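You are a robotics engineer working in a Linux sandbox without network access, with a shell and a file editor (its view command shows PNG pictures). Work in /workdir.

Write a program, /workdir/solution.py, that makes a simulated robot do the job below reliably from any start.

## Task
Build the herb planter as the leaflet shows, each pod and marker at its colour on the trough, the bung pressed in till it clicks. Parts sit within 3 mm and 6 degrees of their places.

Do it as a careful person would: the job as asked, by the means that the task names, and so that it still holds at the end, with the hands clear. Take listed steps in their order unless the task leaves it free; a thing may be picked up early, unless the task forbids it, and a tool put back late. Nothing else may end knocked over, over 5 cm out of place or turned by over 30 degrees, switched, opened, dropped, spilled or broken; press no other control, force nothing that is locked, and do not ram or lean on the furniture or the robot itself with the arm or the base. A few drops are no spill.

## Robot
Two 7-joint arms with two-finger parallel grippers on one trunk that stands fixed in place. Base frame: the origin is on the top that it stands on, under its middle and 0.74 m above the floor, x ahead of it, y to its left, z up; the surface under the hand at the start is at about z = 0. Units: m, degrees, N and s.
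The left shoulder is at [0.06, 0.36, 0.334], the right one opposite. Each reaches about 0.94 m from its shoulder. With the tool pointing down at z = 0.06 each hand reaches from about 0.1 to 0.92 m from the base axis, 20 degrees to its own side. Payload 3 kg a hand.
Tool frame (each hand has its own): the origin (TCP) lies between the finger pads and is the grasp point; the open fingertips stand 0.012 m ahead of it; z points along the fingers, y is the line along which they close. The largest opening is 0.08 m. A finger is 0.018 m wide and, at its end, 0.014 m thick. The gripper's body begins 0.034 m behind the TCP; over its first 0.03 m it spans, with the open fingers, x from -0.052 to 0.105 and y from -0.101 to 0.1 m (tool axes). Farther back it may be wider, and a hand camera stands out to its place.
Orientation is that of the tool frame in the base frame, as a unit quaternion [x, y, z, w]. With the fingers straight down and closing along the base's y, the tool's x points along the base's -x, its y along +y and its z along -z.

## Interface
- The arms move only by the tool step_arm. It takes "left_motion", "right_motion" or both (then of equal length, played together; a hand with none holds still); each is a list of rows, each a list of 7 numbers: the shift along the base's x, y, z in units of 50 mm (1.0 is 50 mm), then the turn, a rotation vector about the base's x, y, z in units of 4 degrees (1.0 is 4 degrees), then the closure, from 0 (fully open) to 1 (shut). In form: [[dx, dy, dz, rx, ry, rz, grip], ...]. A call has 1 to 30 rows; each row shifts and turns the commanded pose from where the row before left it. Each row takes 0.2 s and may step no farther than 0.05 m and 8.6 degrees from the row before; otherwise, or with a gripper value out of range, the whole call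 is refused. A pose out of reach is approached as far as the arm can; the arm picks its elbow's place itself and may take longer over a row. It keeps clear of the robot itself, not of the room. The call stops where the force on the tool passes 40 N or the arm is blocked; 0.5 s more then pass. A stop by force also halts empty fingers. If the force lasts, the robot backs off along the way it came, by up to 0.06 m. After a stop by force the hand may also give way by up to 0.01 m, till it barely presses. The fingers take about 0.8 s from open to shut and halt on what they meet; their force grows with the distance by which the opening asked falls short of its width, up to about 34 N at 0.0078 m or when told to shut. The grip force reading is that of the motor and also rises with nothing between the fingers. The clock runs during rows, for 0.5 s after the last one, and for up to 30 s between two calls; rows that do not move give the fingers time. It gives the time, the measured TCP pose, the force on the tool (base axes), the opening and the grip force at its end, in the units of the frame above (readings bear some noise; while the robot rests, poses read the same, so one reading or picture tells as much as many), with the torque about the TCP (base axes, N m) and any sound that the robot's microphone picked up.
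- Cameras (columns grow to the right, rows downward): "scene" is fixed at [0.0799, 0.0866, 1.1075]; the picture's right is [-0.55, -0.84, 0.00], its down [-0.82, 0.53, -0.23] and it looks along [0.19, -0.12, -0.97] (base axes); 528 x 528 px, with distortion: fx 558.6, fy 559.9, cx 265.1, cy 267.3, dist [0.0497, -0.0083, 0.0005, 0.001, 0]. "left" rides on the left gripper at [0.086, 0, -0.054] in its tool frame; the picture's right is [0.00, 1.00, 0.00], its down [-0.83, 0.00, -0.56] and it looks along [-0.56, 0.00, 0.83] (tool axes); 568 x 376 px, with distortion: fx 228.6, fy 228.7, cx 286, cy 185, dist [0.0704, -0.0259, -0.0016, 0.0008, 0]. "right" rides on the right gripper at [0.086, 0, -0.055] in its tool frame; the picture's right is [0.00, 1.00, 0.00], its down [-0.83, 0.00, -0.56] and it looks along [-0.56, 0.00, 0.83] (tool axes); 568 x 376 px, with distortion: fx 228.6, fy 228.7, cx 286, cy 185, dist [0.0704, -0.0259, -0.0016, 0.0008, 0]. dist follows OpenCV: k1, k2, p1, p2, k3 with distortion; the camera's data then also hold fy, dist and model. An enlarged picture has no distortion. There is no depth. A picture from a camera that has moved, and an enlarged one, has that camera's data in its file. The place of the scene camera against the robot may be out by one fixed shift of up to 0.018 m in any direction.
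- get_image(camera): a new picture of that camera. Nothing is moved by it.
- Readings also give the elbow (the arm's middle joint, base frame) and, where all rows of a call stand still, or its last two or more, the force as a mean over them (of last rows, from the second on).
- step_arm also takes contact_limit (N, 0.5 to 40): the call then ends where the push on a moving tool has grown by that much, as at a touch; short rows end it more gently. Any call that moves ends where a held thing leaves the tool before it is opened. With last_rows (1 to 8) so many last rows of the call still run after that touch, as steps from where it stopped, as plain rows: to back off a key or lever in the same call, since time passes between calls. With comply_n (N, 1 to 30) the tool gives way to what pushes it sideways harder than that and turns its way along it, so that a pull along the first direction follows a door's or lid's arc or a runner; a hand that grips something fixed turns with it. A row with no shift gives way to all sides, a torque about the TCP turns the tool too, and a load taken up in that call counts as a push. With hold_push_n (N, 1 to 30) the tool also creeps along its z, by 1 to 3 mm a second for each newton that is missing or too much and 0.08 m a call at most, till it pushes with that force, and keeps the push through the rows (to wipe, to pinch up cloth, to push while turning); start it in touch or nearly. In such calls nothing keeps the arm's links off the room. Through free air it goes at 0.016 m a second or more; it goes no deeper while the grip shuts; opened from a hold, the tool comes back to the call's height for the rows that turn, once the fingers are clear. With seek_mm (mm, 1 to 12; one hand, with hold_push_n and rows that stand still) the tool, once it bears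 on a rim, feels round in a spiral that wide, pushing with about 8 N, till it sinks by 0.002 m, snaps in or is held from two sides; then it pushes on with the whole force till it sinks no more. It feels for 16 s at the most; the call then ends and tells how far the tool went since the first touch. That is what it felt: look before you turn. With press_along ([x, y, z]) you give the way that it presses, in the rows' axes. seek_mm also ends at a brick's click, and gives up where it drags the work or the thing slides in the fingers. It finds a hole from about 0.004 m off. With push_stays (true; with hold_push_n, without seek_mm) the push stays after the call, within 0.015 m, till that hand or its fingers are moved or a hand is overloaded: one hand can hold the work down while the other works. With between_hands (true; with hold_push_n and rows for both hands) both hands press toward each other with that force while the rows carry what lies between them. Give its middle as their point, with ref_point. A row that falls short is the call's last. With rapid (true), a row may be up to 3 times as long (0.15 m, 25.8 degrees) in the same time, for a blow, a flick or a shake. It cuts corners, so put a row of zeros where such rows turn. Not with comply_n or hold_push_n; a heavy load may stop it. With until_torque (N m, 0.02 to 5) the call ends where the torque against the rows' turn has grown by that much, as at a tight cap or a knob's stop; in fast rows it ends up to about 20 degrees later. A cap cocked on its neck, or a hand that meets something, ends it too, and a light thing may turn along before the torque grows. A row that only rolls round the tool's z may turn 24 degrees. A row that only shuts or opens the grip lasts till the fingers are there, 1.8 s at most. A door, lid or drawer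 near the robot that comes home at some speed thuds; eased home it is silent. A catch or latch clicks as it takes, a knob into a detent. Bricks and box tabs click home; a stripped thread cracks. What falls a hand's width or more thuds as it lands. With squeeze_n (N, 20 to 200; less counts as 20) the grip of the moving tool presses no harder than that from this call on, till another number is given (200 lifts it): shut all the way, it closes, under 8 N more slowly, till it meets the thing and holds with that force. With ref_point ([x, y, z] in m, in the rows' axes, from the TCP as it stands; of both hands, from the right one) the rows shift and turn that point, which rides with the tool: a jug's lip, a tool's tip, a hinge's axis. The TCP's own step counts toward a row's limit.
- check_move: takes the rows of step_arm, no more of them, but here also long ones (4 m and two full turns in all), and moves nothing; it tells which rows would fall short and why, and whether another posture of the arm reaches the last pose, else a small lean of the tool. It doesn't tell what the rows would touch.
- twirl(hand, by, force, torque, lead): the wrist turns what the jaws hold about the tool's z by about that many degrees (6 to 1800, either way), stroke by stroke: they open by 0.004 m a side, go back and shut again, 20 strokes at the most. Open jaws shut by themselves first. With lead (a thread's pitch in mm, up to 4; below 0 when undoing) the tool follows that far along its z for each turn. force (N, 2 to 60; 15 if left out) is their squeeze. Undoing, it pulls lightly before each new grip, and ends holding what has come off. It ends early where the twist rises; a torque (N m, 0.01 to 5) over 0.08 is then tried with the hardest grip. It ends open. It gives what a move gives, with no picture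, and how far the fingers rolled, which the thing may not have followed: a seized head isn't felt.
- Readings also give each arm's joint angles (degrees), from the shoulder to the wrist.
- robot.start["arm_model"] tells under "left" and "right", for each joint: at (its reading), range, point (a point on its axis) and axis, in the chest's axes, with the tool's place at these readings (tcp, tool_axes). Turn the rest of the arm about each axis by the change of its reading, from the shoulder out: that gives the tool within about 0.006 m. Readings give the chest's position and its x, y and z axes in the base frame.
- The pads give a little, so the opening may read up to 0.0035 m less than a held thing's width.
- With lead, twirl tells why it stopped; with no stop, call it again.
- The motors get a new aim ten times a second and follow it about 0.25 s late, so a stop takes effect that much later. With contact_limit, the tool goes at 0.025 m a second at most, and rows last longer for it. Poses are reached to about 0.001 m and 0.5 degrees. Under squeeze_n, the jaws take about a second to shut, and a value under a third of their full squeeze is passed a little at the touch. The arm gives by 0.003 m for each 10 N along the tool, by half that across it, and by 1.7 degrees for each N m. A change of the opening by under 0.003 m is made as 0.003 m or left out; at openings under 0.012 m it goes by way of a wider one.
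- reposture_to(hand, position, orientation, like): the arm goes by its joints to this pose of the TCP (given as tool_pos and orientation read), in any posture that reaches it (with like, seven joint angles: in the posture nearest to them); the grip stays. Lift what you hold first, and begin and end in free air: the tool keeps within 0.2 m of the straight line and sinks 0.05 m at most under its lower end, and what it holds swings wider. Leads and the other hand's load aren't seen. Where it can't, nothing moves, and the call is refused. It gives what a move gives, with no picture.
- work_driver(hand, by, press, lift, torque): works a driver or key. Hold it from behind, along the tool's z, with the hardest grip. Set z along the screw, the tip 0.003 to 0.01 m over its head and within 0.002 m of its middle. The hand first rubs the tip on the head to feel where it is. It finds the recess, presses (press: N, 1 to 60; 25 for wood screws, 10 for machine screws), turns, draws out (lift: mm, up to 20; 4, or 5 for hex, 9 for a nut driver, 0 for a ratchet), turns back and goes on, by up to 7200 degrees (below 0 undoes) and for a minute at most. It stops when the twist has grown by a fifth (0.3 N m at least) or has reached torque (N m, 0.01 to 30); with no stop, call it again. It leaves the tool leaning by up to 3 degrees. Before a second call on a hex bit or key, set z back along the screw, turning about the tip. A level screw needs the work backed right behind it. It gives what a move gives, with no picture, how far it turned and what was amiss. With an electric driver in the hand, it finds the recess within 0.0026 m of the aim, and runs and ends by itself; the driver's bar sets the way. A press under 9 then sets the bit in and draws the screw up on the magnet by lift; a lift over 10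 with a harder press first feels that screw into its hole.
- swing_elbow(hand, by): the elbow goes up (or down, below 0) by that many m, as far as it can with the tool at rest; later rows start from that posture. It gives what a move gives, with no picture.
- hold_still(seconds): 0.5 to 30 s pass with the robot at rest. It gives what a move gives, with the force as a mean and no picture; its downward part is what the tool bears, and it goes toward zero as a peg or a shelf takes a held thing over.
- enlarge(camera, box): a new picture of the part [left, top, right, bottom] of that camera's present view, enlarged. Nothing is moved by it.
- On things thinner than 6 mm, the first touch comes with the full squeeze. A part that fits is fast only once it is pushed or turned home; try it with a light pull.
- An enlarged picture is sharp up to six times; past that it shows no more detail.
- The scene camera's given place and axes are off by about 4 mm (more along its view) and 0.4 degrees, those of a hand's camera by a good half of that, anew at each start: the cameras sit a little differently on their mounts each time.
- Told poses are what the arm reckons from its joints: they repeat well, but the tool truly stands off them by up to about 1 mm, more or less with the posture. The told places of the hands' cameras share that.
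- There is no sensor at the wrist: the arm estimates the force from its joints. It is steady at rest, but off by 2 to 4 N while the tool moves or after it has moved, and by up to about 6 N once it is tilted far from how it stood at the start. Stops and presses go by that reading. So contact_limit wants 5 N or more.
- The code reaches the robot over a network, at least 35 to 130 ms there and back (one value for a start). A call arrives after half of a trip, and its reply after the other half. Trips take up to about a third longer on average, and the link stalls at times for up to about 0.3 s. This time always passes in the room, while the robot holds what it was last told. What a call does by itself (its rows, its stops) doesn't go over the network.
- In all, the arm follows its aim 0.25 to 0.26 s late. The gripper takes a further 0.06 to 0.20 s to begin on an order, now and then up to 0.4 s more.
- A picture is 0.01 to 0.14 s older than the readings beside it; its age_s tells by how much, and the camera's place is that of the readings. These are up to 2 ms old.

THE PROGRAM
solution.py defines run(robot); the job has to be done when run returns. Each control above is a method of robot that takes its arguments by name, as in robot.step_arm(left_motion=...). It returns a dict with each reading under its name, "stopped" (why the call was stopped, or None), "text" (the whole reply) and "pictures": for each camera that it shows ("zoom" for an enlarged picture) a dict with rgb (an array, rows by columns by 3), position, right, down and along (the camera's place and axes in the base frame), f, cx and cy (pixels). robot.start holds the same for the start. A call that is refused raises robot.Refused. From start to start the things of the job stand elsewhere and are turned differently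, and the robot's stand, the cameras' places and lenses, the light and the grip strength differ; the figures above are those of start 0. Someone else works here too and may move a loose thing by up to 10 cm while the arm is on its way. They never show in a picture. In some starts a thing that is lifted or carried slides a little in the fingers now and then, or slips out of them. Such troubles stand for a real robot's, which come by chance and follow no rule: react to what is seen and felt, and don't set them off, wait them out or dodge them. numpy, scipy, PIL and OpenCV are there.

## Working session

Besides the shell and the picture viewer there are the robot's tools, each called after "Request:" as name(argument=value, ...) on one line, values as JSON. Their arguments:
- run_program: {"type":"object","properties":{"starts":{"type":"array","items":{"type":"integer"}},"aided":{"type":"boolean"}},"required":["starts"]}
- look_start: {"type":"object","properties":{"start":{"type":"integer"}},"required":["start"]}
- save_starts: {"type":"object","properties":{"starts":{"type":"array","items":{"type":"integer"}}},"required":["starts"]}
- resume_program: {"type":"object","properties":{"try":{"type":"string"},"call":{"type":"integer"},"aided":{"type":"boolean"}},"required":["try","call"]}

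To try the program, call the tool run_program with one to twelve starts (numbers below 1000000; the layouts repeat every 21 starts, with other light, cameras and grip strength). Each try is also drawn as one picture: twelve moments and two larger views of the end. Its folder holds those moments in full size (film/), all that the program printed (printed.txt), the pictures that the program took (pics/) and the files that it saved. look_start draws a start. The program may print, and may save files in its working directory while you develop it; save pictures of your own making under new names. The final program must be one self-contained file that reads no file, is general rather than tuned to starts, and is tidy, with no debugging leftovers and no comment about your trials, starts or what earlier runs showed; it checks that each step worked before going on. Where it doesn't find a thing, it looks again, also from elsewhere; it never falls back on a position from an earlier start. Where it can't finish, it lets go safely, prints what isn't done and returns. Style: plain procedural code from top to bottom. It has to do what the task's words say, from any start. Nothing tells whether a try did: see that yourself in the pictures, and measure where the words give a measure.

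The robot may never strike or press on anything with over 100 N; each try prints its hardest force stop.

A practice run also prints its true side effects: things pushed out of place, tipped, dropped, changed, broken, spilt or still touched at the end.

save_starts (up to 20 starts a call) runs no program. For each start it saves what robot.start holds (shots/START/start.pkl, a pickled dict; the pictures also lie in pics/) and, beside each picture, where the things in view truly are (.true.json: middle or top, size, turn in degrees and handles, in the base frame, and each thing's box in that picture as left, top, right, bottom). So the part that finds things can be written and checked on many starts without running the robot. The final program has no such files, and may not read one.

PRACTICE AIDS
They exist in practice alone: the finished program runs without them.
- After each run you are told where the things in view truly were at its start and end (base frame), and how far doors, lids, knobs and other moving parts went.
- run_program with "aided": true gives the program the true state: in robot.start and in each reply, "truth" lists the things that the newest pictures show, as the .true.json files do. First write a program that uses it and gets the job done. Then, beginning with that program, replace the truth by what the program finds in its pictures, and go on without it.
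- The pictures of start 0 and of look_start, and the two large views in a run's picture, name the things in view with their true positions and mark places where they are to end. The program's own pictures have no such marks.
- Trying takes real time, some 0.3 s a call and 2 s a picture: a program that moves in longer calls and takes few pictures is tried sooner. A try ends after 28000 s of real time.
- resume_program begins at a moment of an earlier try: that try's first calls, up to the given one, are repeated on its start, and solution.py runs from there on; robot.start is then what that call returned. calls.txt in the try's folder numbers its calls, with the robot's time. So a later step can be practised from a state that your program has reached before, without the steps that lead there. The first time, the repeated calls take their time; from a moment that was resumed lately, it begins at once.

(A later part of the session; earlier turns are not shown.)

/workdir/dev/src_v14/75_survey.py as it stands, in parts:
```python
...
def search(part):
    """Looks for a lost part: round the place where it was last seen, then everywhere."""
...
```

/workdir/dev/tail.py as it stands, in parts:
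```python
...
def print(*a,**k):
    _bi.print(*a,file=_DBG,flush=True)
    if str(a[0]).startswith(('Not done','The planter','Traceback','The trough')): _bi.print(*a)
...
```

```bash
cd /workdir && sed -n 203,250p runs/093_start237/debug.txt | cut -c1-260; sed -n 281,314p runs/093_start237/debug.txt | cut -c1-200; ls -la --time-style=full-iso runs/093_start237 | head; cat src/80_handle.py
```

```text
[ 978 137] == bung: left cost 53 lean 22 yaw 177 at [ 166. -255.   10.    0.   63.] STAGE (6s)
[ 995 138]    refit 0.45 (was 0.56) [1.97 1.01 3.17] tilt 0.0 free 0.45/1.1
[1000 139]    refit 0.50 (was 0.56) [ 0.92 -0.46 -2.86] tilt 0.0 free 0.49/0.5
[1010 139]    held 27.9 [-0.15  0.44  0.4   0.18  0.16 -0.03]
[1015 140]    in hand 0.45 bottom [-0.48  1.    0.14] top [-0.45  0.95  0.16] turn [-0.16 -0.09 -0.04] 
[1021 141]    in hand 0.46 bottom [ 0.05  0.01 -0.05] top [ 0.24  0.16 -0.02] turn [ 0.36 -0.5   0.29] 
[1023 142]    in hand 0.44 bottom [ 0.07  0.   -0.04] top [ 0.06  0.01 -0.04] turn [0.02 0.01 0.  ] 
[1027 142]    sink left -0.4 F [ 1.2 -1.6  4.7] off [ 0.07 -0.11] at [ 39.05 120.61  10.17] open 27.9
[1032 142] == bung: right cost 9 lean 0 yaw -15 at [ 412. -210.   10.    0.   -0.]  (1s)
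[1046 143]    refit 0.47 (was 0.56) [ 0.8  -0.03  0.99] tilt 0.0 free 0.47/0.6
[1051 144]    refit 0.46 (was 0.56) [-1.07  0.27 -2.57] tilt 0.0 free 0.45/0.3
[1062 144]    held 26.6 [-0.23 -0.09 -0.12 -0.25  0.08  0.06]
[1068 146]    in hand 0.43 bottom [-0.32  1.13  0.31] top [0.01 1.09 0.31] turn [-0.13 -0.93  0.  ] 
[1068 146]    trough 0.71 [-2.35 -1.46 -1.37  0.19]
[1071 148]    in hand 0.38 bottom [ 0.33 -0.09 -0.08] top [ 0.25 -0.1  -0.09] turn [-0.05  0.25  0.  ] 
[1071 148]    trough 0.38 [ 0.05  0.05 -0.13 -0.01]
[1075 148]      stopped: stopped in row 9 (right hand): touch 
[1075 148]    sink left 7.3 F [-1.3 -1.2  3.1] off [0.17 0.27] at [-121.24  -29.83   71.27] open 26.6
[1076 148]      stopped: stopped in row 6 (right hand): the force on the tool passed its limit at 46 N (the readings are from after the stop) 
[1076 148]    push moved [0.1 0.2 0.2] F [-2.  -1.4  3.8]
[1078 148]      stopped: stopped in row 3 (right hand): touch 
[1078 148]    sink left 7.5 F [-1.7 -1.5  3.6] off [0. 0.] at [-121.46  -29.69   71.46] open 26.6
[1079 148]      stopped: stopped in row 2 (right hand): touch 
[1079 148]    push moved [0.1 0.1 0. ] F [-2.3 -1.5  3.9]
[1080 148]      stopped: stopped in row 3 (right hand): touch 
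[1080 148]    sink left 7.5 F [-1.9 -1.8  4.3] off [0. 0.] at [-121.56  -29.58   71.46] open 26.6
Setback: the bung stuck 7 mm short of its seat.
[1084 150]    in hand 0.40 bottom [-0.5   0.04  0.11] top [-0.21  0.04  0.12] turn [ 0.01 -0.8  -0.  ] 
[1084 150]    trough 0.71 [-0.15 -0.05  0.18 -0.03]
[1087 152]    in hand 0.36 bottom [ 0.53  0.08 -0.32] top [ 0.35 -0.1  -0.32] turn [-0.5   0.51 -0.  ] 
[1087 152]    trough 0.40 [ 0.07 -0.19 -0.13 -0.11]
[1090 154]    in hand 0.37 bottom [-0.05 -0.    0.02] top [0.02 0.03 0.02] turn [ 0.1  -0.18 -0.  ] 
[1090 154]    trough 0.39 [-0.21  0.12 -0.14  0.02]
[1093 154]      stopped: stopped in row 9 (right hand): the force on the tool passed its limit at 58 N (the readings are from after the stop) 
[1093 154]    sink left 7.3 F [-0.1 -1.   2.6] off [-0.38  0.33] at [-121.38  -30.36   71.27] open 26.6
[1095 154]    push moved [ 0.2 -0.1 -0.2] F [-4.  -5.8 13.4]
[1096 154]      stopped: stopped in row 3 (right hand): touch 
[1096 154]    sink left 7.1 F [-0.1 -1.9  3.5] off [0.2 0. ] at [-121.24  -30.     71.07] open 26.6
[1103 154]      stopped: stopped in row 3 (right hand): the force on the tool passed its limit at 80 N (the readings are from after the stop) {'the right tool went since the first touch': [-0.0006, -0.0007, -0.0059], 'heard': 'snap'}
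[1103 154]    push moved [-0.5 -0.6 -5.6] F [-3.6 -2.7  8.8]
[1104 154]      stopped: stopped in row 1 (right hand): touch 
[1104 154]    sink left 1.5 F [-2.  -2.1  2.3] off [-0.4 -0.1] at [-120.29  -31.21   65.5 ] open 26.6
[1131 154]    sink left 0.5 F [-0.6  1.3  8. ] off [-0.02 -0.38] at  open 0.0
[1134 154]      stopped: stopped in row 13 (left hand): touch 
[1134 154]    push moved [ 0.3 -0.3 -0.7] F [0.1 1.7 3.4]
[1136 154] == tube: right cost 23 lean 38 yaw 150 at [ 386. -512.   11.    0.    0.]  (12s)
[1157 155]    refit 0.56 (was 0.45) [-1.14  0.23 -1.85] tilt 0.1 free 0.47/1.4
[1163 156]    refit 0.50 (was 0.45) [ 0.16  0.05 -0.85] tilt 0.1 free 0.47/1.1
[1297 175] == post: right cost 6 lean 0 yaw -143 at [345. 181.  10.   0. -68.]  (0s)
[1311 176]    refit 0.48 (was 0.89) [-1.14  2.28 -0.6 ] tilt 0.1 free 0.46/0.2
[1317 177]    refit 0.54 (was 0.89) [ 0.43  0.27 -0.82] tilt 0.1 free 0.52/0.2
[1327 177]    held 13.9 [ 0.14  0.22 -0.22  0.08 -0.09  0.02]
[1330 179]    in hand 0.71 bottom [-0.06  0.7   0.01] top [-0.72  1.08  0.01] turn [0.13 0.22 0.  ] 
[1330 179]    trough 0.64 [-1.32  0.78 -1.89  0.07]
[1334 181]    in hand 0.69 bottom [ 0.23 -0.04  0.04] top [-0.09  0.03  0.05] turn [0.02 0.11 0.  ] 
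[1334 181]    trough 0.73 [-0.1  -0.44  0.39 -0.12]
[1340 181]      stopped: stopped in row 24 (right hand): touch 
[1340 181]    sink left 5.9 F [-0.2 -1.3  1.7] off [0.46 0.08] at [-148.09    8.36   23.94] open 13.7
[1342 181]    push moved [ 0.1  0.2 -6.2] F [ 0.  -1.8  7.9]
[1344 181]    sink left -0.3 F [ 0.4 -1.6 10.3] off [-0.1 -0.1] at [-148.19    8.33   17.74] open 13.7
[1349 182]    trough 0.71 [-0.02  0.17 -0.09  0.09]
[1349 182]    confirm 0.77 [ 0.4   0.78 -0.6  -0.18 -0.3   0.  ] 
[1362 182] LOOK OVER ('dome', 'marker', 'float', 'post') [ 153.47 -174.32  354.99]
[1362 183]    trough 0.62 [ 1.98  0.11  1.64 -0.03]
[1362 183]    confirm 0.68 [ 0.84 -0.77  1.62 -0.25  0.06  0.  ] 
[1362 184]    trough 0.52 [ 0.13 -0.26  0.43  0.07]
[1362 184]    confirm 0.70 [-0.61  0.1   1.27 -0.2   0.05  0.  ] 
[1362 185]    trough 0.63 [ 0.23  0.06 -0.09 -0.03]
[1362 185]    confirm 0.65 [-0.12 -0.31  1.35 -0.32 -0.1   0.  ] 
[1362 186]    trough 0.44 [ 0.01  0.14 -0.22 -0.01]
[1362 186]    confirm 0.70 [-0.05  0.19  0.13  0.79  0.18 -0.03] 
[1362 187]    trough 0.44 [-0.01 -0.03  0.02  0.02]
[1362 187]    confirm 0.73 [-0.32 -0.52  0.43 -0.53  0.01  0.1 ] 
[1362 188]    trough 0.58 [ 0.03  0.1  -0.19 -0.02]
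[1362 188]    confirm 0.64 [ 0.07  0.51 -0.08  0.58 -0.05  0.08] 
[1362 189]    trough 0.69 [-0.07 -0.22  0.37  0.02]
[1362 189]    confirm 0.67 [-0.02  0.02 -0.05 -0.23 -0.53  0.  ] 
[1362 190]    trough 0.77 [-0.04 -0.15  0.12  0.02]
[1362 190]    confirm 0.82 [ 0.59  0.25 -0.34 -0.26 -0.13  0.  ] 
[1362 191]    trough 0.77 [ 0.07 -0.38  0.23 -0.17]
[1362 191]    confirm 0.84 [-0.5   0.5  -0.28 -0.08 -0.07  0.  ] 
[1362 191] == bar: right cost 19 lean 10 yaw -90 at [ 227. -520.   11.    0.  -90.]  (0s)
total 6596
drwxr-xr-x   4 agent agent    4096 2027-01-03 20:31:41.934853372 +0000 .
drwxr-xr-x 310 agent agent   12288 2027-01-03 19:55:39.070774321 +0000 ..
-rw-r--r--   1 agent agent   15101 1970-01-01 00:00:00.000000000 +0000 calls.txt
-rw-r--r--   1 agent agent   26260 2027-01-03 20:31:11.490852259 +0000 debug.txt
drwxr-xr-x   2 agent agent    4096 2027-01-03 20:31:41.642853361 +0000 film
-rw-r--r--   1 agent agent 1286710 1970-01-01 00:00:00.000000000 +0000 film.png
-rw-r--r--   1 agent agent 5229707 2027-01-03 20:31:11.478852259 +0000 log.pkl
drwxr-xr-x   2 agent agent   20480 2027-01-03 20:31:06.382968220 +0000 pics
-rw-r--r--   1 agent agent      22 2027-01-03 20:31:11.361038943 +0000 printed.txt
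# ---------------------------------------------------------------- taking and placing

GENTLE_GRIP, FIRM_GRIP = 20, 200
TOUCH = 7
LIGHT_PUSH, JAM = 10, 25
BUNG_PUSHES = (30, 35, 40)
SHUT_TIPS = 12.8
LOW_EYE = TOP + 55

# The plate's way in: how far its lowest corner is from its place along, across and up, and the plate's two tilts.
PLATE_WAY = [(2.5, 2.5, 10, 2, 7), (2.5, 2.5, 3, 2, 7), (-1.2, 2.5, 3, 2, 7), (-1.2, 2.5, 3, 0, 7),
             (-0.5, -1.4, 3, 0, 7), (-0.5, -1.4, 3, 0, 0), (-0.3, -0.5, 3, 0, 0)]


def go_to(hand, joints):
    there = travel(hand, joints)
    play(hand, [np.zeros(6)] * (1 if there else 5))
    if not there:
        raise Setback('the %s arm found no free way' % hand)


def come_down(hand, tool, way, height, leeway=0):
    """Lines the tool up with a pose where it is, then comes down along a way to a height over it, slowly at the end.
    Gives how far above that height it has ended, as after a touch; some leeway may be allowed for that."""
    start = aim_of(hand)
    above = max(height, (start[:3, 3] - tool[:3, 3]) @ way)
    stops = [start] + [shifted(tool, way * level) for level in (above, min(above, max(height, 7)), height)]
    rows = [row for one, two, stride in zip(stops, stops[1:], (5, 4.5, 1.5)) for row in rows_to(one, two, stride)]
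    play(hand, rows + [np.zeros(6)], contact_limit=TOUCH + 2)
    miss = (tool_of(hand) - stops[-1])[:3, 3]
    if np.linalg.norm(miss - way * np.clip(miss @ way, 0, leeway)) > 3.2:
        now['missed'][hand].append(tool)
        raise Setback('the %s hand was held up on its way down' % hand)
    return miss @ way


def rise(hand):
    """Takes a hand, with what it holds, straight up until it is clear of everything; after a stop it starts anew."""
    for _ in range(3):
        scene = scene_for(hand)
        tools = np.array([shifted(tool_of(hand), height * UP) for height in range(0, 260, 10)])
        clear = ball_gap(scene['solids'], tools, scene['balls']) > 19
        top = tools[clear.argmax() if clear.any() else 12]
        slow = shifted(tools[0], UP * min(18, top[2, 3] - tools[0][2, 3]))
        if clear[0] or not play(hand, rows_to(tools[0], slow, 6) + rows_to(slow, top, 15) + [np.zeros(6)]):
            return


def refit(views, part, spreads):
    """Corrects a loose part's pose from close views. One that stood square is taken to stand so still, unless they
    speak against it; in its holder it cannot lean far. If they should show it and do not, it is lost; the last view
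    alone decides that where more than a sliver of the part should show in it."""
    kind, hiders = part['kind'], solids_around(part)
    shown, whole = (fit(views[-1:], kind, part['pose'], [[0.1] * 6], solids)[2] for solids in (hiders, []))
    if shown < 20:
        return
    score, pose = rated(views, part, part['pose'], spreads)
    if score < SURE:
        other_score, other = best_rest(views, part, pose, (0, MAT_TOP, TOP))
        if other_score > max(SURE, 1.3 * score):
            score, pose = other_score, other
    score, pose = grounded(views, part, score, pose)
    if tilt_of(part['pose']) < 1 < tilt_of(pose):
        square = rated(views, part, part['pose'], [[*spread[:2], 1, 0.2, 0.2, spread[5]] for spread in spreads])
        homes = np.reshape(HOLDER_PLACES.get(family(kind), []), (-1, 3))
        in_holder = (np.linalg.norm(carry(now['mat'], homes) - square[1][:3, 3], axis=1) < 5).any()
        leans = not (in_holder and tilt_of(pose) > 6) and outdoes(views, kind, pose, square[1], hiders)
        if square[0] > LIKELY and not leans:
            score, pose = square
    if shown > whole / 3:
        score = min(score, fit(views[-1:], kind, pose, [[0.5] * 6], hiders, slack=0.5)[0])
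    if score < 0.8 * LIKELY or (kind == 'bar' and angle(pose[:3, 2], part['pose'][:3, 2]) > 45):
        now['missed'][views[-1]['hand']].append(views[-1]['tool'])
        lose(part, 'is not where it was')
    part['pose'] = levelled(kind, pose)


def take(plan):
    """Looks at a part from above, then from nearer, grips it and lifts it."""
    part, hand, hold = plan['part'], plan['hand'], plan['hold']
    kind = part['kind']
    set_jaws(hand, hold['width'] + SPARE_OPENING)
    go_to(hand, plan['joints'])
    pose, way, views = plan['pose'], unit((plan['top'] - plan['tool'])[:3, 3]), []
    for height, spreads in ((24, [[6, 6, 2, 5, 5, 8], [2, 2, 1.5, 4, 4, 3]]), (0, [[1.5, 1.5, 1.5, 3, 3, 2]])):
        views.append(close_up(hand, box_of(part), 6 + height / 2))
        refit(views, part, spreads)
        pose = spun_like(kind, part['pose'], pose)
        tool = pose @ hold['tool']
        balls = np.vstack([PALM_BALLS, finger_balls(opening_of(hand))])
        if np.linalg.norm((tool - plan['tool'])[:3, 3]) > 12 or ball_gap(solids_around(part), tool, balls) < -1.5:
            raise Setback('the %s has to be taken another way' % kind)
        if come_down(hand, tool, way, height, hold['leeway']) > 0.8 and not height:
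            play(hand, [np.append(0.8 * way, np.zeros(3)), np.zeros(6)])
    for squeeze in (GENTLE_GRIP, FIRM_GRIP) if kind in ('bar', 'post', 'bung') else (GENTLE_GRIP,):
        set_jaws(hand, 0, squeeze_n=squeeze)
    if not -4 < opening_of(hand) - hold['width'] < 2:
        set_jaws(hand, max(opening_of(hand), hold['width']) + SPARE_OPENING)
        now['missed'][hand].append(tool)
        raise Setback('the fingers did not close on the %s' % kind)
    in_hand = inverse(tool_of(hand)) @ pose
    in_hand[1, 3] -= carry(in_hand, hold['tool'][:3, 3])[1]
    part.update({'in hand': in_hand, 'gripped': in_hand, 'hold': hold, 'width': opening_of(hand),
                 'bound for': plan['goal']['step'], 'has stuck': False})
    now['held'][hand] = part
    attempt(rise, hand)


def look_in_hand(hand, views):
    """Measures how the part sits in the fingers: as it was gripped, unless the pictures show that it has slid or,
    beyond that, turned."""
    part, tool = now['held'][hand], tool_of(hand)
    kind, hiders, gripped = part['kind'], things_around(part), tool @ part['gripped']
    close = [0.8, 0.6, 0.8, 0.6, 0.5, 0.6]
    _, pose, _ = fit(views, kind, gripped, [close], hiders, tool, 0.15)
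    for spreads in ([[2, 0.6, 3.5, 0.6, 0.5, 0.6], close], [[4, 1, 5, 2, 10, 3], [1.5, 0.6, 1.5, 1, 3, 1]]):
        _, rival, _ = best_of([fit(views, kind, shifted(gripped, -drop * UP), spreads, hiders, tool, 0.15)
                               for drop in (1, 6, 12)])
        if outdoes(views, kind, rival, pose, hiders):
            pose, part['gripped'] = rival, inverse(tool) @ rival
    part.update({'pose': pose, 'in hand': inverse(tool) @ pose})


def track_trough(views, part):
    """Corrects the trough's pose from close views round a part; tells whether they show it. The farther it seems to
    have moved, the better the match has to be."""
    hiders = [solid for other in now['parts'] if other['pose'] is not None
              for solid in placed(other['pose'], solids_of(other['kind']))]
    pivot = frame([*part['pose'][:2, 3], TOP], now['trough'][:3, :3])
    spreads = [[3, 3, 1, 0.1, 0.1, 1], [0.7, 0.7, 0.7, 0.1, 0.1, 0.3]]
    score, pose, seen = fit(views, 'trough', now['trough'], spreads, hiders, pivot, 0.15)
    moved = np.linalg.norm(carry(pose, corners_of('trough')) - carry(now['trough'], corners_of('trough')), axis=1).max()
    if score > LIKELY + min(moved, 4.5) / 20 and seen > 12:
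        set_trough(pose)
        return True
    return False


def look_at_trough(hand, views):
    """Gives how the trough's pose has changed, by some views or else by a wider one. If it has gone from its place,
    it is sought anew."""
    before, part = now['trough'], now['held'][hand]
    if not (track_trough(views, part) or track_trough([close_up(hand, carry(before, corners_of('trough')))], part)):
        regain_trough(hand)
        raise Setback('the trough was not where it had been')
    return now['trough'] @ inverse(before)


def peer_from(hand, offset):
    """Measures the trough from a little way off, where it shows better, and comes back; gives how it has changed."""
    row = np.append(offset, np.zeros(3)) / 4
    play(hand, [row] * 4 + [np.zeros(6)] * 2)
    change = look_at_trough(hand, [])
    play(hand, [-row] * 4 + [np.zeros(6)] * 2)
    return change


def eye_height(hand):
    return (tool_of(hand) @ MOUNT[hand])[2, 3]


def line_up(hand, pose, step):
    """Looks at the held part and its seat, comes down to just over the rim, and looks again until the part stands
    square over it. Gives the part's pose at the seat as it is seen from there. The bar hides its seat, and a camera
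    that is nearly level with the trough's top cannot tell where a seat is, so these look from elsewhere first."""
    part = now['held'][hand]
    kind, planned = part['kind'], part['in hand']
    depth = depth_of(kind) if step else 0
    if step and kind == 'bar':
        pose = peer_from(hand, -55 * now['trough'][:3, 1]) @ pose
    elif step and eye_height(hand) < LOW_EYE + 3:
        pose = peer_from(hand, (LOW_EYE + 45 - eye_height(hand)) * UP) @ pose
    for look in range(4):
        views = [close_up(hand, box_of(part))]
        seat_shows = step and kind != 'bar' and eye_height(hand) > LOW_EYE
        if seat_shows:
            mouth = [(x, y, depth + z) for x in (-30, 30) for y in (-30, 30) for z in (0, 20)]
            views.append(close_up(hand, carry(pose, mouth)))
        look_in_hand(hand, views)
        if seat_shows:
            pose = look_at_trough(hand, views) @ pose
        if np.linalg.norm(turn_between(planned, part['in hand'])) > 6:
            raise Setback('the %s has turned in the fingers' % kind)
        pose = spun_like(kind, pose, part['pose'])
        askew = np.linalg.norm(turn_between(part['pose'], pose))
        if look and askew < 0.3 + 0.15 * look and np.linalg.norm((pose - part['pose'])[:2, 3]) < 2:
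            break
        come_down(hand, pose @ inverse(part['in hand']), UP, depth + 5)
    return pose


def sink(hand, place):
    """Takes the TCP over a place, then down to it until it touches, slowly at both ends; gives how far short it is."""
    start = aim_of(hand)
    over = frame([*place[:2], start[2, 3]], start[:3, :3])
    way = max(0, start[2, 3] - place[2] + 1.5)
    stops = [shifted(over, -UP * depth) for depth in (0, min(9, way), max(min(9, way), way - 6), way)]
    rows = rows_to(start, over, 2)
    for upper, lower, stride in zip(stops, stops[1:], (1, 3.5, 1)):
        rows += rows_to(upper, lower, stride)
    play(hand, rows + [np.zeros(6)], contact_limit=TOUCH)
    return tool_of(hand)[2, 3] - place[2]


def tuck_in(hand, pose):
    """Gets the plate, which has hardly any play, past the rim: a corner dips in first, then an end and a side are
    slid to their walls and laid level. Gives the TCP's place for the plate's seat."""
    in_hand = now['held'][hand]['in hand']
    sides = np.sign([inverse(in_hand)[0, 3], inverse(in_hand)[1, 0], 1])
    corner, tools = corners_of('plate')[-1] * sides * [1, 1, 0], [aim_of(hand)]
    for along, across, up, pitch, roll in PLATE_WAY:
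        tipped = frame(corner + sides * [-along, -across, up], rot(1, sides[0] * pitch) @ rot(0, -sides[1] * roll))
        tools.append(pose @ tipped @ frame(-corner) @ inverse(in_hand))
    rows = [row for one, two in zip(tools, tools[1:]) for row in rows_to(one, two, 1)]
    if play(hand, rows + [np.zeros(6)], contact_limit=2 * TOUCH):
        raise Setback('the plate has caught on the rim')
    return tools[-1][:3, 3] - PLATE_WAY[-1][2] * UP


def insert(hand, place, short):
    """Lowers the held part into its seat. Where it catches, it is pushed a little and, unless it is the plate, which
    would jam, it feels round. One that stops well inside for a second time may have slid in the fingers, and is left
    for a look to judge. The bung, which is pressed home later, need only sink a little past its first touch."""
    part = now['held'][hand]
    kind, depth = part['kind'], depth_of(part['kind'])
    left = sink(hand, place)
    usual = (short + 1.5, short + max(2, depth / 7))
    wanted, allowed = {'plate': (0.6, 0.6), 'bung': (depth - 2, max(depth, left) - 2)}.get(kind, usual)
    if part['has stuck']:
        allowed = max(allowed, 0.4 * depth)
    if left > wanted:
        play(hand, [np.zeros(6)] * 6, hold_push_n=LIGHT_PUSH, press_along=[0, 0, -1])
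        left = sink(hand, np.append(aim_of(hand)[:2, 3], place[2]))
    if left > allowed and kind != 'plate':
        play(hand, [np.zeros(6)] * 3, hold_push_n=LIGHT_PUSH, seek_mm=3, press_along=[0, 0, -1], contact_limit=JAM)
        left = sink(hand, np.append(aim_of(hand)[:2, 3], place[2]))
    if left > allowed:
        part['has stuck'] = True
        raise Setback('the %s stuck %.0f mm short of its seat' % (kind, left))


def let_go(hand):
    """Eases off before opening, or the hand would spring down onto what lies under the fingertips. Fingers that have
    tipped the bar are drawn out along it, or the lower one would set it up again."""
    part = now['held'][hand]
    spring = np.clip((tool_of(hand) - aim_of(hand))[2, 3], 0, 3)
    play(hand, [[0, 0, spring + 0.3, 0, 0, 0]])
    set_jaws(hand, part['width'] + SPARE_OPENING)
    now['held'][hand] = None
    if has_toppled(part):
        play(hand, [np.append(4 * part['pose'][2, 1] * part['pose'][:3, 1], np.zeros(3))] * 8)
    rise(hand)
    part['pose'] = levelled(part['kind'], settled(part))


def put(hand, goal):
    """Carries the held part over its goal, lines it up, lowers it until it sits, and lets go."""
    part, step = now['held'][hand], goal['step']
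    kind = part['kind']
    holds = [{'tool': inverse(part['in hand']), 'width': part['width']}]
    if np.abs(carry(part['hold']['tool'] @ part['in hand'], corners_of(kind)) - corners_of(kind)).max() < 3:
        holds.append(part['hold'])
    stances = (stance(hand, part, ways_to_put(part, hold, goal), joints_of(hand)) for hold in holds)
    chosen = next(filter(None, stances), None)
    if chosen is None:
        raise Setback('the %s cannot be put there as it is held' % kind)
    go_to(hand, chosen['joints'])
    short = chosen['pose'][2, 3] - seat_pose(step)[2, 3] if step else 0
    pose = line_up(hand, shifted(chosen['pose'], -short * UP), step)
    place = pose[:3, 3] - tool_of(hand)[:3, :3] @ part['in hand'][:3, 3]
    now['heard'], part['bound for'] = '', step
    if step:
        insert(hand, tuck_in(hand, pose) if kind == 'plate' else place, short)
    else:
        sink(hand, place)
    let_go(hand)
    part['shifts'] += 1
    if step:
        part.update(pose=levelled(kind, pose), seat=None if step['spare'] else step, checked=False)


def carry_to_spot(hand):
    """Takes the held part over a free spot, turning it only about the vertical."""
    part = now['held'][hand]
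    middle = box_of(part).mean(0)
    tools = [frame([*spot[:2], middle[2]], rot(2, yaw)) @ shifted(tool_of(hand), -middle)
             for spot in free_spots(part, 5) for yaw in range(0, 360, 30)]
    joints = best_posture(hand, tools) if tools else None
    if joints is not None:
        go_to(hand, joints)


def set_down(hand):
    """Frees a hand of its part on a free spot: in one of the ways that it can rest, or failing that as it is held."""
    part = now['held'][hand]
    for tilt in sorted(RESTS[family(part['kind'])], key=lambda rest: abs(rest - tilt_of(part['pose']))):
        for goal in resting_goals(part, tilt) if now['held'][hand] else []:
            if now['held'][hand]:
                attempt(put, hand, goal)
    if now['held'][hand]:
        attempt(carry_to_spot, hand)
    if now['held'][hand]:
        part['bound for'] = None
        sink(hand, tool_of(hand)[:3, 3] - UP * (box_of(part)[:, 2].min() + 5))
        let_go(hand)
        lose(part, 'has been set down as it was held')


def attempt(action, *arguments):
    """Gives an action's result, or None after a setback, from which the hands back off."""
    try:
        return action(*arguments)
    except Setback as setback:
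        print('Setback: %s.' % setback)
    for hand in HANDS:
        attempt(rise, hand)
    return None


def has_clicked():
    return 'snap' in now['heard'] or 'click' in now['heard']


def poise_fingertips(part, ways):
    """Takes a shut hand to the top of the best of some ways down to a part; gives the hand and its pose at the part."""
    stances = {hand: stance(hand, part, ways, joints_of(hand)) for hand in HANDS}
    chosen = cheapest(dict(option, hand=hand) for hand, option in stances.items() if option)
    if chosen is None:
        raise Setback('the fingertips cannot get at the %s' % part['kind'])
    set_jaws(chosen['hand'], 0, squeeze_n=GENTLE_GRIP)
    go_to(chosen['hand'], chosen['joints'])
    return chosen['hand'], chosen['tool']


def nudge(part):
    """Pushes a part that lies beside the trough some way along it, toward the end where the mat has the most room for
    the hand; tells whether it has."""
    cloud, stroke = carry(inverse(now['trough']) @ part['pose'], surface_of(part['kind'])), 60 * now['trough'][:3, 0]
    if cloud[:, 2].min() > 2 * MAT_TOP or cloud[:, 0].max() > 270 or not 45 < np.abs(cloud[:, 1]).min() < 150:
        return False
    rear = cloud[cloud[:, 0] < cloud[:, 0].min() + 5]
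    behind = np.array([rear[:, 0].min() - 21, rear[:, 1].mean(), max(rear[:, 2].mean(), rear[:, 2].max() - 6)])
    balls, watch, ways = np.vstack([PALM_BALLS, finger_balls(0)]), corners_of(part['kind']), []
    for side, roll, spin in product(range(-8, 9, 4), range(-50, 51, 10), (90, 270)):
        tool = now['trough'] @ frame(behind + [0, side, 0], rot(0, roll) @ rot(2, spin) @ DOWN) @ frame(-10 * UP)
        if ball_gap(solids_around(part), shifted(tool, stroke), balls) > 1.5:
            ways += approaches(part, part['pose'][None], {'tool': inverse(part['pose']) @ tool}, 0, np.zeros(1), watch)
    hand, tool = poise_fingertips(part, ways)
    come_down(hand, tool, UP, 0)
    play(hand, rows_to(tool, shifted(tool, stroke), 3) + [np.zeros(6)], contact_limit=TOUCH + 2)
    part['pose'] = shifted(part['pose'], 0.9 * (tool_of(hand) - tool)[:3, 3])
    play(hand, rows_to(aim_of(hand), tool, 5) + [np.zeros(6)], contact_limit=TOUCH + 2)
    rise(hand)
    return True


def press_home(part, push):
    """Presses the bung with the shut fingertips until it clicks or, unheard, stands no higher than when it is home."""
    head = corners_of('bung')[-1, 2] + SHUT_TIPS
    ways = ways_to_take(part, {'tool': frame([0, 0, head + depth_of('bung') + 2], DOWN), 'width': -SPARE_OPENING})
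    hand, tool = poise_fingertips(part, ways)
    home = np.append(tool[:2, 3], SEAT_HEIGHTS['bung'][0] + head)
    come_down(hand, tool, UP, 3)
    sink(hand, home)
    play(hand, [[0, 0, -1, 0, 0, 0]] * 26, contact_limit=push)
    left = tool_of(hand)[2, 3] - home[2]
    rise(hand)
    if not has_clicked() and abs(left) > 1.5:
        raise Setback('the bung has not clicked home')
    return True


def seated_pose(views, part):
    """How well some views show a part that has been put on its seat, and its pose there."""
    track_trough(views, part)
    kind, hiders = part['kind'], solids_around(part)
    seated = fit(views, kind, part['pose'], [[1.2, 1.2, 1.2, 1.5, 1.5, 1]], hiders)
    spreads = [[4, 4, 5, 7, 7, 2], [1.5, 1.5, 1.5, 2, 2, 1]]
    loose = best_of([fit(views, kind, shifted(part['pose'], height * UP), spreads, hiders) for height in (0, 7, 14)])
    score, pose, seen = loose if outdoes(views, kind, loose[1], seated[1], hiders) else seated
    return score * min(1, seen / 20), pose


def confirm(part):
    """Checks in a picture that a part sits at its seat, and from other sides as well if there is doubt, if it has
    stuck before, or if it is the bar, whose far end does not show from where it was let go."""
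    hands = sorted(HANDS, key=lambda hand: np.linalg.norm((tool_of(hand) - part['pose'])[:3, 3]))
    score, pose = seated_pose([close_up(hands[0], box_of(part), 25)], part)
    views, more = [], views_round(part, hands)
    fewest = 2 if part['has stuck'] else 1 if part['kind'] == 'bar' else 0
    for count in range(3):
        if score > SURE and sits_at(part['seat'], pose) and count >= fewest:
            return
        views += islice(more, 1)
        score, pose = seated_pose(views, part)
    if score < (SURE + LIKELY) / 2:
        lose(part, 'does not show at its seat')
    if not sits_at(part['seat'], pose):
        part.update(pose=levelled(part['kind'], pose), seat=None)
        raise Setback('the %s does not sit right' % part['kind'])
```

```bash
cd /workdir && python3 - <<'P'
import glob,re
n=0
for f in sorted(glob.glob('runs/*/debug.txt'))[-75:]:
    L=open(f).read().splitlines()
    on=False; out=[]
    for l in L:
        if '==' in l:
            on='== bung' in l and 'STAGE' not in l
            if on: out.append(re.sub(r' at .*','',l.split('==')[1]))
        elif on:
            m=re.search(r'sink left (\S+) .* open (\S+)',l)
            if m: out.append('s'+m.group(1)+('*' if m.group(2)=='0.0' else ''))
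            m=re.search(r'limit at (\d+) N',l)
            if m: out.append('!!'+m.group(1)+'N')
            if 'snap' in l: out.append('snap')
            m=re.search(r'push moved \[(.*?)\]',l)
            if m: out.append('p'+m.group(1).split()[-1])
    if out: print(f.split('/')[1],' '.join(out))
P
grep -n -i "bung" src/20_parts.py src/25_scene.py src/70_plan.py src/90_run.py | cut -c1-220; ls runs/093_start237/pics | sed -n 1,5p; grep -n -E "^[0-9]+ 10(6|7|8|9)[0-9]\.|^[0-9]+ 110[0-9]\." runs/093_start237/calls.txt
```

```text
060_start158  bung: left cost 14 lean 0 yaw -9 s5.7 s5.3* snap p-5.5
060_start159  bung: right cost 15 lean 8 yaw -0 s6.2 p-0.8 s3.4 s2.9* snap p-3.
060_start161  bung: left cost 12 lean 0 yaw 6 s5.6 s5.4* snap p-5.1
060_start164  bung: left cost 48 lean 26 yaw 15 s6.2 p-0.2 s4.6 s4.4* !!40N snap p-4.1
060_start165  bung: left cost 17 lean 0 yaw 0 s5.8 s5.3* snap p-5.3
060_start172  bung: right cost 41 lean 54 yaw 42 s5.9 s5.5* snap p-5.7
061_start300  bung: right cost 16 lean 7 yaw 165 s7.2 p0. s7.2 p-2.1 s5.1 s4.0* snap p-4.3
061_start301  bung: left cost 16 lean 0 yaw -14 s6.9 p0. s6.9 p-2.7 s4.2 s4.5* snap p-4.8
061_start303  bung: right cost 21 lean 0 yaw 94 s6.1 p-0.8 s3.0 s1.8* snap p-2.5
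061_start305  bung: left cost 15 lean 0 yaw -13 s6.4 p-0.9 snap s0.7 s1.1* p-0.5
061_start306  bung: left cost 27 lean 8 yaw -8 s7.1 p-0.1 s7.0 p-3.3 s3.7 s3.9* snap p-3.6
061_start308  bung: left cost 15 lean 0 yaw 7 s6.5 p-0.9 s4.1 s3.9* snap p-3.7
061_start309  bung: left cost 23 lean 8 yaw -15 s6.4 p-0.8 s4.6 s4.0* snap p-4.6
063_start177  bung: right cost 21 lean 0 yaw -91 s7.3 p-1.6 s4.1 s3.8* snap p-3.5
063_start179  bung: left cost 13 lean 0 yaw -12 s7.5 p0. s7.4 p-2.6 s4.8 s4.6* snap p-4.4
071_start310  bung: left cost 17 lean 0 yaw -6 s5.9 s5.3* snap p-5.4
071_start311  bung: left cost 48 lean 26 yaw 14 s7.6 p-1.2 s4.9 s3.4* snap p-3.9
071_start312  bung: left cost 15 lean 0 yaw 2 s7.3 p0. s7.3 p-4.9 s2.4 s2.7* snap p-2.4
071_start313  bung: left cost 15 lean 0 yaw 51 s7.8 p-0.1 s7.8 p-2. s5.8 s5.6* snap p-5.5
071_start314  bung: left cost 12 lean 0 yaw 159 s6.7 p-1. s4.6 s4.5* snap p-4.3
071_start315  bung: left cost 10 lean 0 yaw 165 s7.4 p-0.1 s7.4 p-2.6 s4.8 s3.9* snap p-4.
072_start316  bung: left cost 14 lean 0 yaw 168 s6.3 p-0.6 s3.1 s3.3* snap p-3.1
072_start317  bung: left cost 13 lean 0 yaw -14 s5.7 s5.1* snap p-5.5
072_start318  bung: right cost 30 lean 45 yaw 150  bung: right cost 22 lean 31 yaw -54 s7.0 p-0.8 s5.2 s4.3* snap p-4.4
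072_start319  bung: right cost 41 lean 54 yaw 41  bung: right cost 35 lean 37 yaw 32 s6.7 p0. s6.4 p-3.4 s3.0 s5.0* snap p-4.7
072_start320  bung: left cost 12 lean 0 yaw -16 s7.2 p-2.4 s4.1 s4.3* snap p-4.3
072_start321  bung: right cost 13 lean 7 yaw 165 s6.5 p-0.6 s4.1 s3.3* snap p-3.6
073_start320  bung: left cost 12 lean 0 yaw -16 s6.8 p-1.5 s3.6 s3.3* snap p-3.7
073_start321  bung: right cost 15 lean 8 yaw 150 s5.9 s5.4* snap p-5.7
075_start184  bung: left cost 17 lean 0 yaw -7 s6.5 p-1.1 s4.4 s4.5* snap p-4.2
075_start194  bung: left cost 13 lean 0 yaw -17 s7.4 p0. s7.3 p-1.9 s5.4 s5.2 snap p-5.2
075_start195  bung: right cost 21 lean 8 yaw -75 s6.3 p-1.2 s2.9 s2.9* snap p-2.7
075_start196  bung: left cost 16 lean 0 yaw -18 s7.2 p0. s7.2 p-2.8 s4.4 s4.3* snap p-4.3
075_start197  bung: right cost 20 lean 24 yaw -30 s9.5 p0. s7.9 p-0.6 s7.3 s9.7 p-0.1 s8.7 p-2.2 s6.5 s-1.7  bung: right cost 6 lean 0 yaw -180 s6.7 p-0.5 s4.4 s4.1* snap p-4.1
075_start198  bung: right cost 16 lean 0 yaw -100 s6.6 p-0.8 s5.1 s4.3* !!43N snap p-4.7
075_start199  bung: left cost 13 lean 0 yaw 59 s6.9 p0. s6.9 p-2.5 s4.4 s4.4* snap p-4.3
075_start200  bung: left cost 13 lean 0 yaw -5 s7.3 p0. s7.3 p-3.3 s4.0 s3.6* !!40N snap p-3.8
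075_start201  bung: left cost 20 lean 0 yaw -6 s5.9 s5.3* snap p-5.6
075_start202  bung: left cost 12 lean 0 yaw 43 s7.3 p-1.5 s4.1 s4.0* snap p-4.2
077_start183  bung: left cost 23 lean 15 yaw -12 s7.5 p-0.1 s7.4 p-2.9 s4.5 s3.8* snap p-4.1
077_start193  bung: right cost 31 lean 47 yaw 135 s6.2 p-0.8 s3.8 s4.0 snap p-4.2
077_start197  bung: right cost 20 lean 24 yaw -30 s9.2 p-1.2 s6.1 s3.7* snap p-3.7
077_start204  bung: left cost 25 lean 15 yaw -16  bung: right cost 19 lean 31 yaw 120 s6.8 p0. s7.0 p-3.1 s3.9 s3.8* snap p-4.2
077_start214  bung: right cost 28 lean 45 yaw -150 s5.5 s5.3* snap p-5.3
077_start235  bung: right cost 41 lean 54 yaw 41  bung: right cost 32 lean 49 yaw 63 s6.9 p0. s6.9 p-2.4 s4.5 s4.9* snap p-4.6
082_start212  bung: left cost 14 lean 0 yaw -6 s7.0 p0. s7.0 p-2.2 s4.8 s4.6* snap p-4.5
083_start218  bung: right cost 20 lean 24 yaw -30 s8.1 p-0.8 s6.2 p-0.6 s5.6 s3.9* snap p-3.7
083_start219  bung: right cost 21 lean 0 yaw -84 s7.0 p0. s7.0 p-3.8 s3.2 s3.4 snap p-3.6
083_start220  bung: left cost 14 lean 0 yaw 53 s7.0 p0. s7.1 p-1.9 s5.2 s4.5* snap p-4.8
083_start221  bung: left cost 14 lean 0 yaw 8 s7.2 p-0.1 s7.2 p-2.9 s4.3 s3.7* snap p-3.8
083_start222  bung: right cost 14 lean 15 yaw -180 s5.7 s4.9* snap p-5.
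083_start223  bung: left cost 13 lean 0 yaw 56  bung: right cost 20 lean 39 yaw 150 s6.2 p-0.1 s6.2 p-2. s4.2 s4.1* snap p-4.4
083_start224  bung: left cost 12 lean 0 yaw -15 s7.8 p0. s7.4 p-2.2 s5.2 s4.7* snap p-4.6
083_start225  bung: left cost 25 lean 8 yaw -8 s7.5 p-0.1 s7.4 p-2.5 s4.9 s4.3* snap p-4.1
083_start226  bung: left cost 17 lean 8 yaw -9 s7.2 p-1.2 s4.7 s3.9* snap p-4.
083_start227  bung: right cost 20 lean 31 yaw 120 s7.5 p0. s7.4 p-3.9 s3.5 s6.3* snap p-6.4
083_start228  bung: left cost 14 lean 0 yaw 2 s7.7 p-0.1 s7.6 p-3.4 s4.2 s3.6* snap p-3.8
083_start229  bung: left cost 15 lean 0 yaw 51 s7.1 p-1.6 s4.1 s4.4* snap p-3.6
093_start237  bung: right cost 9 lean 0 yaw -15 s7.3 !!46N p0.2 s7.5 p0. s7.5 !!58N s7.3 p-0.2 s7.1 !!80N snap p-5.6 s1.5 s0.5* p-0.7
src/20_parts.py:29:    'bung': [('orange', drum(13.75, 8, 19.6)), ('orange', drum(13.75, 19.6, 20.6, top_radius=12.75)),
src/20_parts.py:80:                'bung': (64, TOP), 'tube': (18, TOP), 'float': (18, 102), 'post': (18, TOP), 'bar': (176, 188)}
src/20_parts.py:87:         'bung': [0, 61, 90, 180], 'tube': [0, 90], 'float': [0, 90], 'post': [0, 90], 'bar': [0, 90, 180]}
src/70_plan.py:10:    'bung': [((0, 0, 15), 27.5, 6, 0)],
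src/70_plan.py:17:TIGHT_GRIPS = {'bung': [((0, 0, 11), 27.5, 6, 0), ((0, 0, 4), 21.2, 9, 0)]}
src/90_run.py:17:             ('bung', (-121, -30)), ('tube', (121, -30)), ('float', (121, -30)),
src/90_run.py:72:        if part['kind'] != 'bung':
src/90_run.py:74:        elif not any(attempt(press_home, part, push) or has_clicked() for push in BUNG_PUSHES):
000_left.json
000_left.png
000_right.json
000_right.png
000_scene.json
493:493 1062.0 s step_arm
494:494 1063.3 s reposture_to
495:495 1066.2 s reposture_to
496:496 1067.2 s reposture_to
497:497 1068.0 s step_arm
498:498 1068.2 s enlarge
499:499 1068.3 s enlarge
500:500 1071.6 s step_arm
501:501 1071.7 s enlarge
502:502 1071.9 s enlarge
503:503 1075.0 s step_arm
504:504 1076.8 s step_arm
505:505 1078.0 s step_arm
506:506 1079.0 s step_arm
507:507 1080.3 s step_arm
508:508 1082.2 s step_arm
509:509 1083.4 s reposture_to
510:510 1084.3 s step_arm
511:511 1084.4 s enlarge
512:512 1084.5 s enlarge
513:513 1087.7 s step_arm
514:514 1087.8 s enlarge
515:515 1087.9 s enlarge
516:516 1090.0 s step_arm
517:517 1090.1 s enlarge
518:518 1090.3 s enlarge
519:519 1093.3 s step_arm
520:520 1095.1 s step_arm
521:521 1096.3 s step_arm
522:522 1103.3 s step_arm
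523:523 1104.2 s step_arm
524:524 1105.0 s step_arm
525:525 1106.9 s step_arm
526:526 1108.9 s step_arm
```

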